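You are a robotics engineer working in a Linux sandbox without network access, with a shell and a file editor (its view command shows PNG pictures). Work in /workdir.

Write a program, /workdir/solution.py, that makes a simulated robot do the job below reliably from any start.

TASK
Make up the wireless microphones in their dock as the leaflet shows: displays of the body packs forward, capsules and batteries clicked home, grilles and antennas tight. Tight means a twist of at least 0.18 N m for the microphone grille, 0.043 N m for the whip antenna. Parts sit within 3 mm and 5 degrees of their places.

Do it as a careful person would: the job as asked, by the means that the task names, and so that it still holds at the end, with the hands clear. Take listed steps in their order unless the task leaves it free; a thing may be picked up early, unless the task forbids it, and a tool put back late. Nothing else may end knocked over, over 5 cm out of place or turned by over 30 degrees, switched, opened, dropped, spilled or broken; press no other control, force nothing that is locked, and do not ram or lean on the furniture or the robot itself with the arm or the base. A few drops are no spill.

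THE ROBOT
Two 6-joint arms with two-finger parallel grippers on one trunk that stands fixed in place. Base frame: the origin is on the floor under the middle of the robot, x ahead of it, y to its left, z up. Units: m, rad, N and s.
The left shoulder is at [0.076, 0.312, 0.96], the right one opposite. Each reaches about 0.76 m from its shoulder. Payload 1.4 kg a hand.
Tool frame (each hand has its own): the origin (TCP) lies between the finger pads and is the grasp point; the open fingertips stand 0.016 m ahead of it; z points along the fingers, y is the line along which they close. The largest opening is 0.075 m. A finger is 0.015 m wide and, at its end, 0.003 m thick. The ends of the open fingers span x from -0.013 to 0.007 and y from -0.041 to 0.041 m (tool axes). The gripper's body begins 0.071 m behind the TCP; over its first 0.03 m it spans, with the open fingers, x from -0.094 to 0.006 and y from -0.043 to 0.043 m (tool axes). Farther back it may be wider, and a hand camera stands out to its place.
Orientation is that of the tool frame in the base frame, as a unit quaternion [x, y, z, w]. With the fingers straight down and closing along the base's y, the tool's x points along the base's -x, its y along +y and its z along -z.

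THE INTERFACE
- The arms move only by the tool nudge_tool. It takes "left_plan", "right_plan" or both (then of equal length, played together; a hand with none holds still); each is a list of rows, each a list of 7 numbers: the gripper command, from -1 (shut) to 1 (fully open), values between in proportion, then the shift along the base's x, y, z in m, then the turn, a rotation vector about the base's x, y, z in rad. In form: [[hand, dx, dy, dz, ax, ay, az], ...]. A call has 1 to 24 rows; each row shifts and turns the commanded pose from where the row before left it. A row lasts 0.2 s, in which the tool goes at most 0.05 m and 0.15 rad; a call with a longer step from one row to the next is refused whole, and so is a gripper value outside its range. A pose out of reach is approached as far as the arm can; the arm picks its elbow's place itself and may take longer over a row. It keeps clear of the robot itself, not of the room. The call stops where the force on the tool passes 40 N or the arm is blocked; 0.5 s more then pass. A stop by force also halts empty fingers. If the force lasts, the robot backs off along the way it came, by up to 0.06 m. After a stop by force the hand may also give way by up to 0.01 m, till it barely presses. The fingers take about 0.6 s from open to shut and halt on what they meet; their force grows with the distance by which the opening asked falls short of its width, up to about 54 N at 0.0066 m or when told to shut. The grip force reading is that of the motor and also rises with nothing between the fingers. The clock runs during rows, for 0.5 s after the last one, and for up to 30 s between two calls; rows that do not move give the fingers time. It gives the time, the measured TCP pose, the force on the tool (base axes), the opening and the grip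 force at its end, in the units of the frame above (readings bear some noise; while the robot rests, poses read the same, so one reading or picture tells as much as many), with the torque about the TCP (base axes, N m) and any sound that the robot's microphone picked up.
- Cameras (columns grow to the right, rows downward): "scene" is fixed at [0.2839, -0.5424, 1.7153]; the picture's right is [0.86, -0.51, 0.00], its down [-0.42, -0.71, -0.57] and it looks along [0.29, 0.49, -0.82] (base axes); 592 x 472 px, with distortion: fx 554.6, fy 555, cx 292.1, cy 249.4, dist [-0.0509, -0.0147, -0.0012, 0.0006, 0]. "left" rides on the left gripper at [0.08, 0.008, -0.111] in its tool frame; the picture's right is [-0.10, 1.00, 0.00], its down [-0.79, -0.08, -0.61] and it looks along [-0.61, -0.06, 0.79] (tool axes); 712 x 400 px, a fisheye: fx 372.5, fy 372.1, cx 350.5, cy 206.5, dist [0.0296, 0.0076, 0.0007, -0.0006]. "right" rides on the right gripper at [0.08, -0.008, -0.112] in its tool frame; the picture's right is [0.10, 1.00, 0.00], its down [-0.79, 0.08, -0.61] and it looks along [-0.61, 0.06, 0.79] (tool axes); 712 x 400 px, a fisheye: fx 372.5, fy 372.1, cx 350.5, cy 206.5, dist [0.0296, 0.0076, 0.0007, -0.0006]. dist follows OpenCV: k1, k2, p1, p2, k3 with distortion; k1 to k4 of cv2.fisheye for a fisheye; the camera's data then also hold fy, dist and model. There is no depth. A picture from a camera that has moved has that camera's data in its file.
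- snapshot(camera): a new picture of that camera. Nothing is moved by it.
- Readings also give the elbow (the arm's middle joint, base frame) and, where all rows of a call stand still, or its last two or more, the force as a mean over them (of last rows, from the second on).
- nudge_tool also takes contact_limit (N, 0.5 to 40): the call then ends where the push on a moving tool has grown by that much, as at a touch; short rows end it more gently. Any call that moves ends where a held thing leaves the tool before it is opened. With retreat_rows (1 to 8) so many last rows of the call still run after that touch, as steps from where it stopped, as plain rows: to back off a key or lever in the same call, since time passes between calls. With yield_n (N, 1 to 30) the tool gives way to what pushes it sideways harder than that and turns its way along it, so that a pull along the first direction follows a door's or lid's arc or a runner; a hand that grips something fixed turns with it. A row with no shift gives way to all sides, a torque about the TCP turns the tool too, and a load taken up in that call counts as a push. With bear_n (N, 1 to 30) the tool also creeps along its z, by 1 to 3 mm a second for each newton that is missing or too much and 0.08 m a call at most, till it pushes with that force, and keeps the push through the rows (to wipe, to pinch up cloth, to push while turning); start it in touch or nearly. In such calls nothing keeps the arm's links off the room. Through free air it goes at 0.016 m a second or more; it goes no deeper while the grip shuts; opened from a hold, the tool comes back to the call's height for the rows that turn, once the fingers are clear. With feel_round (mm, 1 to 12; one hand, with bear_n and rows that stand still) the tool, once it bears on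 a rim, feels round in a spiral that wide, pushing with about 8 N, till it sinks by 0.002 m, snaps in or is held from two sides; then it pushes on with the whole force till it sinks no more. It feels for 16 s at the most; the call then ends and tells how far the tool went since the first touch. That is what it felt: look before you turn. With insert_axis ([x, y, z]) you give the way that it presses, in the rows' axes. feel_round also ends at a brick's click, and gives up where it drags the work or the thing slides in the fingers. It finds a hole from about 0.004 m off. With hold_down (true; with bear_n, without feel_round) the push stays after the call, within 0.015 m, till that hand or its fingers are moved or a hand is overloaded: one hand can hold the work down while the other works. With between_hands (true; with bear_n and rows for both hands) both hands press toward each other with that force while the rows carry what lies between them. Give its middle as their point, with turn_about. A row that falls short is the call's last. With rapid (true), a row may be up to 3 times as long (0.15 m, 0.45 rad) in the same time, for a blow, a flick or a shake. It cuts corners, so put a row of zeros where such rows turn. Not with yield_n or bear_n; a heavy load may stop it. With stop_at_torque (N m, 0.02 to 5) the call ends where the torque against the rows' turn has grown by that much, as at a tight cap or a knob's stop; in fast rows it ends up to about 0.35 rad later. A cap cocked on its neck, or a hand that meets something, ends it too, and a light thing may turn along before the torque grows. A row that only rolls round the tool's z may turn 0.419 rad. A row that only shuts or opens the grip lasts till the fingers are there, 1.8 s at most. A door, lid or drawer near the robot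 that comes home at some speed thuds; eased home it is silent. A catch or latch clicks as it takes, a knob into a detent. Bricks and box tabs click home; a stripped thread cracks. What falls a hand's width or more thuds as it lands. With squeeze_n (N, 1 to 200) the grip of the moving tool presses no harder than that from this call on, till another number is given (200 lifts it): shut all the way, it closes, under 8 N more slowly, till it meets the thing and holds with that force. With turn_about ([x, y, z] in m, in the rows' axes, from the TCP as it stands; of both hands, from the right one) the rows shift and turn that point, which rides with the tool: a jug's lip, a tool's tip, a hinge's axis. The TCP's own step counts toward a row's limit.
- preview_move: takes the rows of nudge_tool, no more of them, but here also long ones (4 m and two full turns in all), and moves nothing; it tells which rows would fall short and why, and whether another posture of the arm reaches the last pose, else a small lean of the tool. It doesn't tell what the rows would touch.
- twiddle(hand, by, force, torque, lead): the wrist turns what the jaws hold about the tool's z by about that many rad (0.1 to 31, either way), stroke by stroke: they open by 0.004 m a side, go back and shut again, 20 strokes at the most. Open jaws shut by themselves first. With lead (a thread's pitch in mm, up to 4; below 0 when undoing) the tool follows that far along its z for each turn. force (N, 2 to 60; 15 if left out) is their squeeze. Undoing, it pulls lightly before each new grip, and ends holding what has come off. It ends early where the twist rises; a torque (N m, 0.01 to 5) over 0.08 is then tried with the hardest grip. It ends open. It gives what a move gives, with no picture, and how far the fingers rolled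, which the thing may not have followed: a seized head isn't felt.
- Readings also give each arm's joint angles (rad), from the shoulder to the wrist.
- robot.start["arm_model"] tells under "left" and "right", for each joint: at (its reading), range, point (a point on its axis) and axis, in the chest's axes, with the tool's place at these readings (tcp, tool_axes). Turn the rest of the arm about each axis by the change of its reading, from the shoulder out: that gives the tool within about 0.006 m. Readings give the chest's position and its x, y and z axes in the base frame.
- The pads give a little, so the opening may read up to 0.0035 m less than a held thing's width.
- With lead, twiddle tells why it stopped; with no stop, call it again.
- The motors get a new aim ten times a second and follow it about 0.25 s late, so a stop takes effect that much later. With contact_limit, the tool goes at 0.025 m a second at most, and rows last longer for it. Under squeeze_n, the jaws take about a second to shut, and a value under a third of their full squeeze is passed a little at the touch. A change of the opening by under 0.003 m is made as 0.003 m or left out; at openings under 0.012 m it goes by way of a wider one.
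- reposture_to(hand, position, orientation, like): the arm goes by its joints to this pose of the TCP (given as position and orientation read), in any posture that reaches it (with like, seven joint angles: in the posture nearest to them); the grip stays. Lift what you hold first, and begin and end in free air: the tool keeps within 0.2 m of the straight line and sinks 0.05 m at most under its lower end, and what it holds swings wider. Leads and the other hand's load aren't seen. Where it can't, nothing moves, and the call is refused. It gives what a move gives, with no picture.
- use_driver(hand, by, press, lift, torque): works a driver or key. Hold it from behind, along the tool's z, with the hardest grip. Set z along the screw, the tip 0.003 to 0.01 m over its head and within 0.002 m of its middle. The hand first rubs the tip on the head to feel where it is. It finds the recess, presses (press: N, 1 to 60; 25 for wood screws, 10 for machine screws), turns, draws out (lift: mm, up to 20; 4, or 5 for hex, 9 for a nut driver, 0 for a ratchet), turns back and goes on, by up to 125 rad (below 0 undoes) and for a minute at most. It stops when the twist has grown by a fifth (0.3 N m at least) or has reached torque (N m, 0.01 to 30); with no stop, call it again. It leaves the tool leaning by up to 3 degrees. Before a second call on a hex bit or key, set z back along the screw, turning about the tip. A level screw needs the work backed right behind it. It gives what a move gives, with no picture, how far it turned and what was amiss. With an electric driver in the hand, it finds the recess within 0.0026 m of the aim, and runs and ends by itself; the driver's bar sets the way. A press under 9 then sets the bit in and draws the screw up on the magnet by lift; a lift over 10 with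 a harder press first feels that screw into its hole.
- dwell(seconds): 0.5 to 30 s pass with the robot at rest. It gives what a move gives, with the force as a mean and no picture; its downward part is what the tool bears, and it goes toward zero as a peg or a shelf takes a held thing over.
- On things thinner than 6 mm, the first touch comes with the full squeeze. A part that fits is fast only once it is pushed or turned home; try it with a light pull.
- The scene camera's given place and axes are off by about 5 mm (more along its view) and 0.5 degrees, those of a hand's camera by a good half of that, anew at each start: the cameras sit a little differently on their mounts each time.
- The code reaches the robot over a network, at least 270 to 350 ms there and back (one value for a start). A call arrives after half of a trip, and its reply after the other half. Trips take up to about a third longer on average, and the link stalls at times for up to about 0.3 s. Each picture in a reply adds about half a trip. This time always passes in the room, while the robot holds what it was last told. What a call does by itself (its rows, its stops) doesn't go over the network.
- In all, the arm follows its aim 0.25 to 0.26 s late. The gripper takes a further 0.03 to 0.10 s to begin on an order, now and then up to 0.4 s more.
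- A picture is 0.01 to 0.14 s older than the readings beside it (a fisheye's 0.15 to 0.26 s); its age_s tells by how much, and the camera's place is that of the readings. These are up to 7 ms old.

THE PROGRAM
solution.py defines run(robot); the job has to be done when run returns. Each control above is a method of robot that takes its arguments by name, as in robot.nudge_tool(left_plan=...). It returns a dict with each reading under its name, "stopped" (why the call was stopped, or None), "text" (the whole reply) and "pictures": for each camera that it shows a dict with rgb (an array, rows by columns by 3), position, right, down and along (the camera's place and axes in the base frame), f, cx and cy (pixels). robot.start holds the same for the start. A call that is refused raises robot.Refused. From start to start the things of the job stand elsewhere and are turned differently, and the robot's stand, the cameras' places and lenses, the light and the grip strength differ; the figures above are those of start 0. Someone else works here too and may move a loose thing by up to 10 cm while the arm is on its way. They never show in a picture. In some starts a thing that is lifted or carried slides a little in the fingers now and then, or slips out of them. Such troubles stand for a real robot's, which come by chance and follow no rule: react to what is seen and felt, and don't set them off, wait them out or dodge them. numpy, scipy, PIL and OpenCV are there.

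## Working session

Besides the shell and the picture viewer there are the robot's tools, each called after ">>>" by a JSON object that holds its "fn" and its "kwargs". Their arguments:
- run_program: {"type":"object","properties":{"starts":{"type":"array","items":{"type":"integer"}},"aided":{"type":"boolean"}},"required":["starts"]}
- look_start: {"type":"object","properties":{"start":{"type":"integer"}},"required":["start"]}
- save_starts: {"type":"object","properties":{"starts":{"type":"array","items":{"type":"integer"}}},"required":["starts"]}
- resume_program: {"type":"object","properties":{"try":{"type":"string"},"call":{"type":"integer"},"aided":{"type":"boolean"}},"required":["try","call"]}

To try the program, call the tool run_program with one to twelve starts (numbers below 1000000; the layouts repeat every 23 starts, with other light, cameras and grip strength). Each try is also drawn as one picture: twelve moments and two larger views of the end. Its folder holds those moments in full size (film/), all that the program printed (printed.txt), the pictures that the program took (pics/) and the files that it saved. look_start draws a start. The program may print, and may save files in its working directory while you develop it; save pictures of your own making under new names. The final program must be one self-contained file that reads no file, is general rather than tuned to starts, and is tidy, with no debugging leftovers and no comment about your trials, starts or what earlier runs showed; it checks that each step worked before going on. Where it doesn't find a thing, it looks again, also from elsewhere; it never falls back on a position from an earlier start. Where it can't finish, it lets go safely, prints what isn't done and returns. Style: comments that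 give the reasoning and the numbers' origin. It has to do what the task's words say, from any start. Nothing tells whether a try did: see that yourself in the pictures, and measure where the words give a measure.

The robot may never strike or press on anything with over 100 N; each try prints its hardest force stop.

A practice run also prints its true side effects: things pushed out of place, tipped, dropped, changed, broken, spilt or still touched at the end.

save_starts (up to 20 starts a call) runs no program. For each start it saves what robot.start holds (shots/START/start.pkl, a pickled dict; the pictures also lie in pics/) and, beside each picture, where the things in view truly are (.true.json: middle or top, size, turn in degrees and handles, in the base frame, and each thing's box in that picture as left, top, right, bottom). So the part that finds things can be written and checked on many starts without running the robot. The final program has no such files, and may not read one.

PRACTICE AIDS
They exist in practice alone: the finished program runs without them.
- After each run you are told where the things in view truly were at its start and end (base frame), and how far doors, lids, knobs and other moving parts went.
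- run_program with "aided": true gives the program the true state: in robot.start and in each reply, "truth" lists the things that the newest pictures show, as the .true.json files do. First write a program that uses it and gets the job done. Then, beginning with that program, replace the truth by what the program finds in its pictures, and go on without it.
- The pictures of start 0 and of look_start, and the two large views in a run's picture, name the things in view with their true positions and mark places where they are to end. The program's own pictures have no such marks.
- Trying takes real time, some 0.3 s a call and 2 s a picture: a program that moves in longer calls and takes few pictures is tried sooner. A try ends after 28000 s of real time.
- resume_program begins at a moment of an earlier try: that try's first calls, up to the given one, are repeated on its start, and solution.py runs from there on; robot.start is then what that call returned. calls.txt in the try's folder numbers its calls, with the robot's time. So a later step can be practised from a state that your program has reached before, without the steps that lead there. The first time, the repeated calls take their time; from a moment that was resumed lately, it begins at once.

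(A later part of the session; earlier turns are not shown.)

View /workdir/view/a.png

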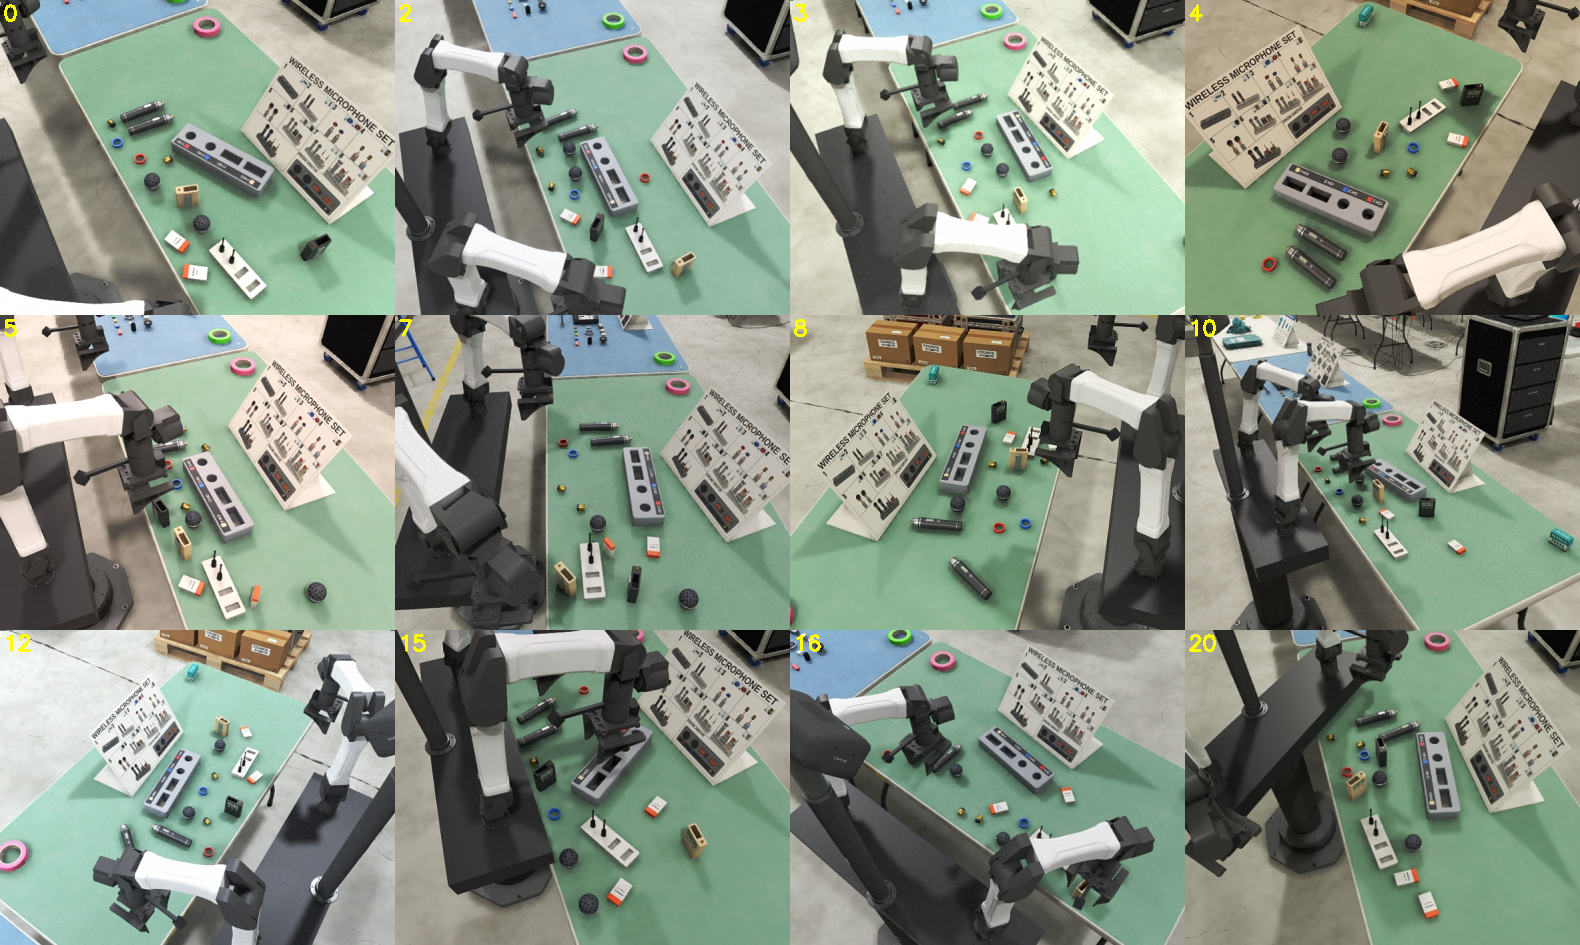

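```bash
cd /workdir
cat > src/c_vision2.py <<'EOF'


# ----------------------------------------------------------------------------
# Finding things by colour and shape. A pose is rated by how much better the
# thing's colours explain the pixels it would cover than what is known so far.
# ----------------------------------------------------------------------------
UNEXPLAINED = 7.0  # the misfit granted to a pixel that is like nothing known


def tint(rgb):
    """Two hues and a brightness, on log scales: a shadow changes only the last."""
    c = np.log(np.asarray(rgb, np.float32) + 10)
    return np.stack([c[..., 0] - c[..., 1], c[..., 2] - c[..., 1], c.mean(-1)], -1)


def misfit(tints, expected):
    """The squared distance of seen from expected tints. Shade darkens a lot; gloss and blur wash strong hues out."""
    d = tints - expected
    spread = 0.08 + 0.17 * np.hypot(expected[..., 0], expected[..., 1])
    darker, lighter = np.maximum(-d[..., 2] - 0.55, 0), np.maximum(d[..., 2] - 0.45, 0)
    return (d[..., 0] ** 2 + d[..., 1] ** 2) / spread ** 2 + ((darker + lighter) / 0.2) ** 2


def table_misfit(tints):
    d = tints - tint(TABLE_COLOUR)
    return (d[..., 0] ** 2 + d[..., 1] ** 2) / 0.11 ** 2 + (np.maximum(np.abs(d[..., 2] + 0.35) - 0.7, 0) / 0.2) ** 2


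def white_balance(view):
    """Gains that give the table its usual colour, or None if too little of it shows."""
    pixels = view.smooth[::4, ::4].reshape(-1, 3)
    hue = tint(pixels)
    green = pixels[(hue[:, 0] < -0.13) & (hue[:, 1] < -0.06) & (pixels[:, 1] > 60)]
    if len(green) < 0.04 * len(pixels):
        return None
    return TABLE_COLOUR / np.median(green[green[:, 1] >= np.median(green[:, 1])], 0)


@cache
def swatches(shape):
    """Points spread evenly over a shape's outside, with their normals (as long as the area each stands for) and tints."""
    rng, solids = np.random.default_rng(0), [s for s in shape.solids if not s.flat]
    triangles = np.vstack([s.triangles for s in solids])
    owner = np.concatenate([[k] * len(s.triangles) for k, s in enumerate(solids)])
    normals = np.cross(triangles[:, 1] - triangles[:, 0], triangles[:, 2] - triangles[:, 0]) / 2
    normals *= np.sign(np.sum(normals * (triangles.mean(1) - [solids[k].corners.mean(0) for k in owner]), 1))[:, None]
    area = np.linalg.norm(normals, axis=1)
    picked = rng.choice(len(area), 4000, p=area / area.sum())
    points = np.einsum('nk,nkd->nd', rng.dirichlet(np.ones(3), len(picked)), triangles[picked])
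    normals, colours = unit(normals[picked]), np.array([s.colour for s in solids])[owner[picked]]
    outside = np.ones(len(points), bool)
    for solid in shape.solids:
        depth = ((points + (not solid.flat) * 0.1 * MM * normals) @ solid.normals.T - solid.offsets).max(1)
        if solid.flat:
            colours[depth < 0.2 * MM] = solid.colour
        else:
            outside &= depth > 0
    points, normals, colours = points[outside], normals[outside], colours[outside]
    # Each next point is the one farthest from all before, so any leading share of them is spread evenly.
    order, apart = [0], np.full(len(points), np.inf)
    while len(order) < 400:
        apart = np.minimum(apart, np.linalg.norm(np.c_[points, 0.003 * normals] - np.r_[points[order[-1]], 0.003 * normals[order[-1]]], axis=1))
        order.append(apart.argmax())
    return points[order], normals[order] * area.sum() * outside.mean(), tint(colours[order])


class Canvas:
    """A picture together with the best account of each pixel so far: how far off it is and how badly it fits."""

    def __init__(self, view, gains):
        self.view, self.tints = view, tint(view.smooth * gains)
        self.table = table_misfit(self.tints)
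        self.misfit, self.depth = np.minimum(self.table, UNEXPLAINED), np.full(self.table.shape, np.inf)
        self.pixels = np.stack(np.meshgrid(*map(np.arange, view.size)), -1).reshape(-1, 2)

    @cached_property
    def rays(self):
        return self.view.rays(self.pixels)

    def under(self, pixels):
        """Row and column for each position, and whether it lies in the picture."""
        column, row = np.moveaxis(np.clip(np.rint(pixels), 0, self.view.size - 1).astype(int), -1, 0)
        return (row, column), self.view.shows(pixels, 1)

    def covered(self, shape, T):
        """The pixels that a body would cover, with its depth and colour there."""
        to_centre = place(T, shape.centre) - self.view.eye
        along = self.rays @ to_centre
        near = np.nonzero((to_centre @ to_centre - along ** 2 < shape.radius ** 2) & (along > -shape.radius))[0]
        depth, colour, _ = render(self.view, [(shape, T)], self.pixels[near], shaded=False)
        front = depth < self.depth.flat[near]
        return near[front], depth[front], colour[front]

    def paint(self, shape, T):
        at, depth, colour = self.covered(shape, T)
        self.depth.flat[at] = depth
        # What is printed on a known thing, or lies in its shade, is no evidence for another.
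        self.misfit.flat[at] = np.minimum(misfit(self.tints.reshape(-1, 3)[at], tint(colour)), UNEXPLAINED)

    def blank(self, mask):
        self.depth[mask.reshape(self.depth.shape)] = 0

    def blank_balls(self, centres, radii):
        for to_centre, radius in zip(centres - self.view.eye, radii):
            along = self.rays @ to_centre
            self.blank((to_centre @ to_centre - along ** 2 < radius ** 2) & (along > 0))

    def gain(self, at, expected):
        return np.clip((self.misfit[at] - misfit(self.tints[at], expected)) / 4, -1.2, 1)

    def rate(self, shape, poses, count):
        """For each pose: the evidence in pixels, that per pixel in view, and the share of the thing in view."""
        points, normals, tints = (a[:count] for a in swatches(shape))
        points, normals = place(poses, points), normals @ poses[:, :3, :3].swapaxes(1, 2) / count
        sight = self.view.eye - points
        distance = np.linalg.norm(sight, axis=-1)
        area = np.maximum(np.sum(normals * sight, -1), 0) * self.view.focal.prod() / distance ** 3
        at, inside = self.under(self.view.project(points))
        shown = area * (inside & (distance < self.depth[at]))
        evidence = np.sum(shown * self.gain(at, tints), 1)
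        return evidence, evidence / (shown.sum(1) + 1e-6), shown.sum(1) / (area.sum(1) + 1e-6)

    def search(self, shape, rest, allowed, rng):
        """The best pose of a thing that rests in this way, as (evidence, match, share in view, pose), or None.

        Random poses are put where pixels have the thing's colours; the best of them breed, ever more finely.
        """
        coarse = (slice(None, None, 2),) * 2
        hues, shares = np.unique(swatches(shape)[2], axis=0, return_counts=True)
        hopeful = np.any([self.gain(coarse, hue) > 0.5 for hue in hues[shares > 0.15 * shares.sum()]], 0)
        rows, columns = np.nonzero(hopeful & (self.depth[coarse] > 0))
        xy = self.view.on_level(2 * np.c_[columns, rows], TABLE_Z + place(rest, shape.centre)[2])[:, :2]
        xy = xy[allowed(xy)]
        if not len(xy):
            return None
        # One seed for each cell of the table, so that small patches get as many tries as large ones.
        xy = xy[np.unique(np.rint(xy / (0.15 * shape.radius)), axis=0, return_index=True)[1]]
        tries = np.c_[xy[rng.integers(len(xy), size=2500)], rng.uniform(0, 2 * np.pi, 2500)]
        step = np.array([0.2 * shape.radius, 0.2 * shape.radius, 0.3])
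        for count, keep, brood in ((60, 60, 15), (100, 30, 15), (200, 10, 20), (400, 4, 30), (400, 2, 40), (400, 1, 0)):
            poses = resting(shape, rest, tries[:, :2], tries[:, 2])
            evidence, match, shown = self.rate(shape, poses, count)
            best = np.argsort(-evidence)[:keep]
            young = np.repeat(tries[best], brood, 0)
            young += step * rng.normal(size=young.shape)
            young[:, 2] += np.pi * (rng.random(len(young)) < 0.15)
            tries, step = np.vstack([tries[best], young]), 0.55 * step
        return evidence[best[0]], match[best[0]], shown[best[0]], poses[best[0]]
EOF
python3 - <<'EOF'
def edit(p,*pairs):
    s=open(p).read()
    for a,b in pairs:
        assert s.count(a)==1,(s.count(a),a)
        s=s.replace(a,b)
    open(p,'w').write(s)
edit('/workdir/src/a_geometry.py',('from functools import cached_property','from functools import cache, cached_property'))
edit('/workdir/src/b_shapes.py',("        self.triangles = corners[hull.simplices]\n","        self.corners, self.triangles = corners, corners[hull.simplices]\n"))
edit('/workdir/src/c_vision.py',("def render(view, bodies, pixels):","def render(view, bodies, pixels, shaded=True):"),
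 ("colour[met] = solid.colour * (0.66 + 0.34 * solid.normals[face[front]] @ R[2])[:, None]","colour[met] = solid.colour * (0.66 + 0.34 * solid.normals[face[front]] @ R[2])[:, None] ** shaded"))
EOF
cat > dev/ed.py <<'EOF'
def edit(p,*pairs):
    p=p if p.startswith('/') else '/workdir/'+p
    s=open(p).read()
    for a,b in pairs:
        assert s.count(a)==1,(s.count(a),a)
        s=s.replace(a,b)
    open(p,'w').write(s)
def between(p,a,b,new):
    p=p if p.startswith('/') else '/workdir/'+p
    s=open(p).read(); i=s.index(a); j=s.index(b,i) if b else len(s)
    open(p,'w').write(s[:i]+new+s[j:])
EOF
cat > dev/t12.py <<'EOF'
from offline import *
G=load(); globals().update(G)
import builtins; print=builtins.print
ims=[]
for n,c in ((0,'scene'),(4,'scene'),(12,'scene'),(10,'scene'),(0,'left'),(4,'right'),(12,'left'),(15,'right')):
    r=Fake(n); p=r.start['pictures'][c]; v=View(p,camera_pose(p)); g=white_balance(v); print(n,c,g)
    if g is None: g=np.ones(3)
    cv=Canvas(v,g)
    out=np.zeros(v.rgb.shape,np.uint8)+128
    names=[((55,55,62),(0,0,0)),((165,170,182),(170,170,255)),((225,222,218),(255,255,255)),((200,45,35),(255,0,0)),((45,100,210),(0,0,255)),(GOLD,(255,255,0)),((205,170,120),(255,160,80))]
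    m=np.array([cv.misfit]+[misfit(cv.tints,tint(a)) for a,_ in names]); k=m.argmin(0)
    for i,(_,col) in enumerate(names): out[k==i+1]=col
    out[(k==0)&(cv.table<UNEXPLAINED)]=(0,160,0)
    ims.append(cv2.resize(np.hstack([np.clip(v.rgb*g,0,255).astype(np.uint8),out]),(900,330),interpolation=cv2.INTER_AREA))
cv2.imwrite('view/a.png',np.vstack([np.hstack(ims[i:i+2]) for i in range(0,8,2)])[...,::-1])
EOF
python3 dev/t12.py
```

```text
0 scene [0.7 0.8 0.7]
4 scene [0.8 1.  1. ]
12 scene [0.6 0.7 0.6]
10 scene [0.7 0.9 0.8]
0 left [0.8 1.  0.9]
4 right [0.7 0.9 0.9]
12 left [0.6 0.7 0.6]
15 right [0.8 1.  0.9]
```

View /workdir/view/a.png

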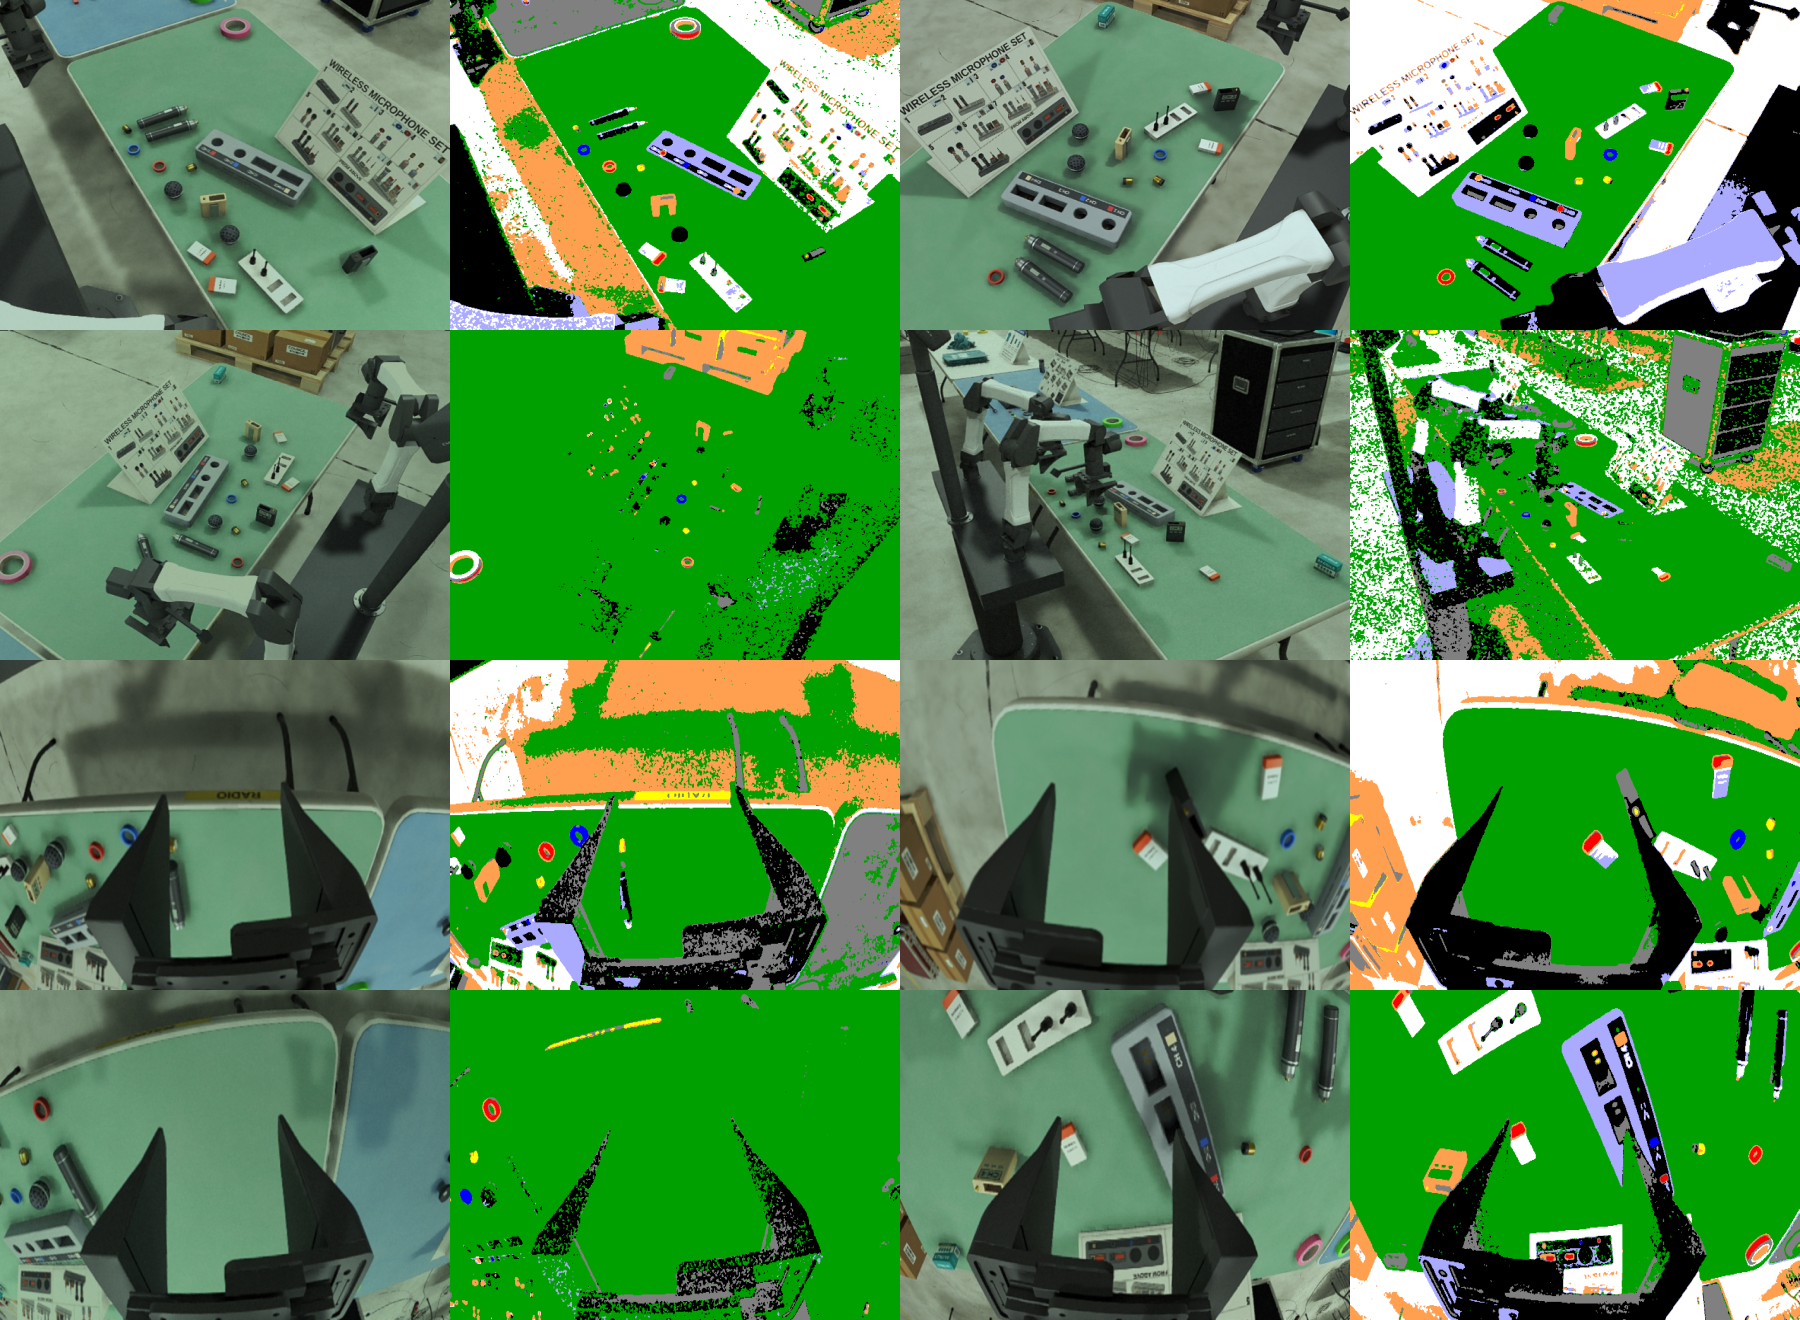

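```bash
cd /workdir && wc -l src/*.py dev/*.py
```

```text
   150 src/a_geometry.py
   200 src/b_shapes.py
   310 src/c_vision.py
   148 src/c_vision2.py
   264 src/d_arm.py
   214 src/e_world.py
   215 src/f_plan.py
   225 src/g_skills.py
   206 src/h_fitting.py
   200 src/i_job.py
    32 dev/aided.py
    18 dev/an1.py
    13 dev/an10.py
    29 dev/an11.py
    33 dev/an12.py
    19 dev/an13.py
    19 dev/an2.py
    18 dev/an3.py
    38 dev/an4.py
    31 dev/an4b.py
    30 dev/an5.py
    18 dev/an6.py
    15 dev/an7.py
    30 dev/an8.py
    28 dev/an9.py
    12 dev/common.py
    26 dev/crops.py
    94 dev/dbg.py
    11 dev/ed.py
    27 dev/feas.py
    18 dev/feas2.py
     2 dev/full.py
    32 dev/geo.py
    29 dev/kin.py
    15 dev/mont.py
    12 dev/offline.py
     9 dev/ovs.py
    40 dev/parts0.py
    18 dev/plot.py
    14 dev/profile.py
    22 dev/rect.py
    56 dev/shapefit.py
    19 dev/sheet.py
    10 dev/t1.py
     6 dev/t10.py
    12 dev/t11.py
    15 dev/t12.py
    12 dev/t2.py
    14 dev/t3.py
    12 dev/t4.py
     9 dev/t5.py
     8 dev/t6.py
    15 dev/t7.py
     8 dev/t8.py
    10 dev/t9.py
   158 dev/track0.py
    13 dev/truth_tab.py
    26 dev/x1.py
    16 dev/x10.py
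    24 dev/x11.py
    22 dev/x12.py
    22 dev/x2.py
    37 dev/x3.py
    42 dev/x4.py
    18 dev/x5.py
    23 dev/x6.py
    19 dev/x7.py
    20 dev/x8.py
    20 dev/x9.py
    19 dev/x_base.py
  3569 total
```

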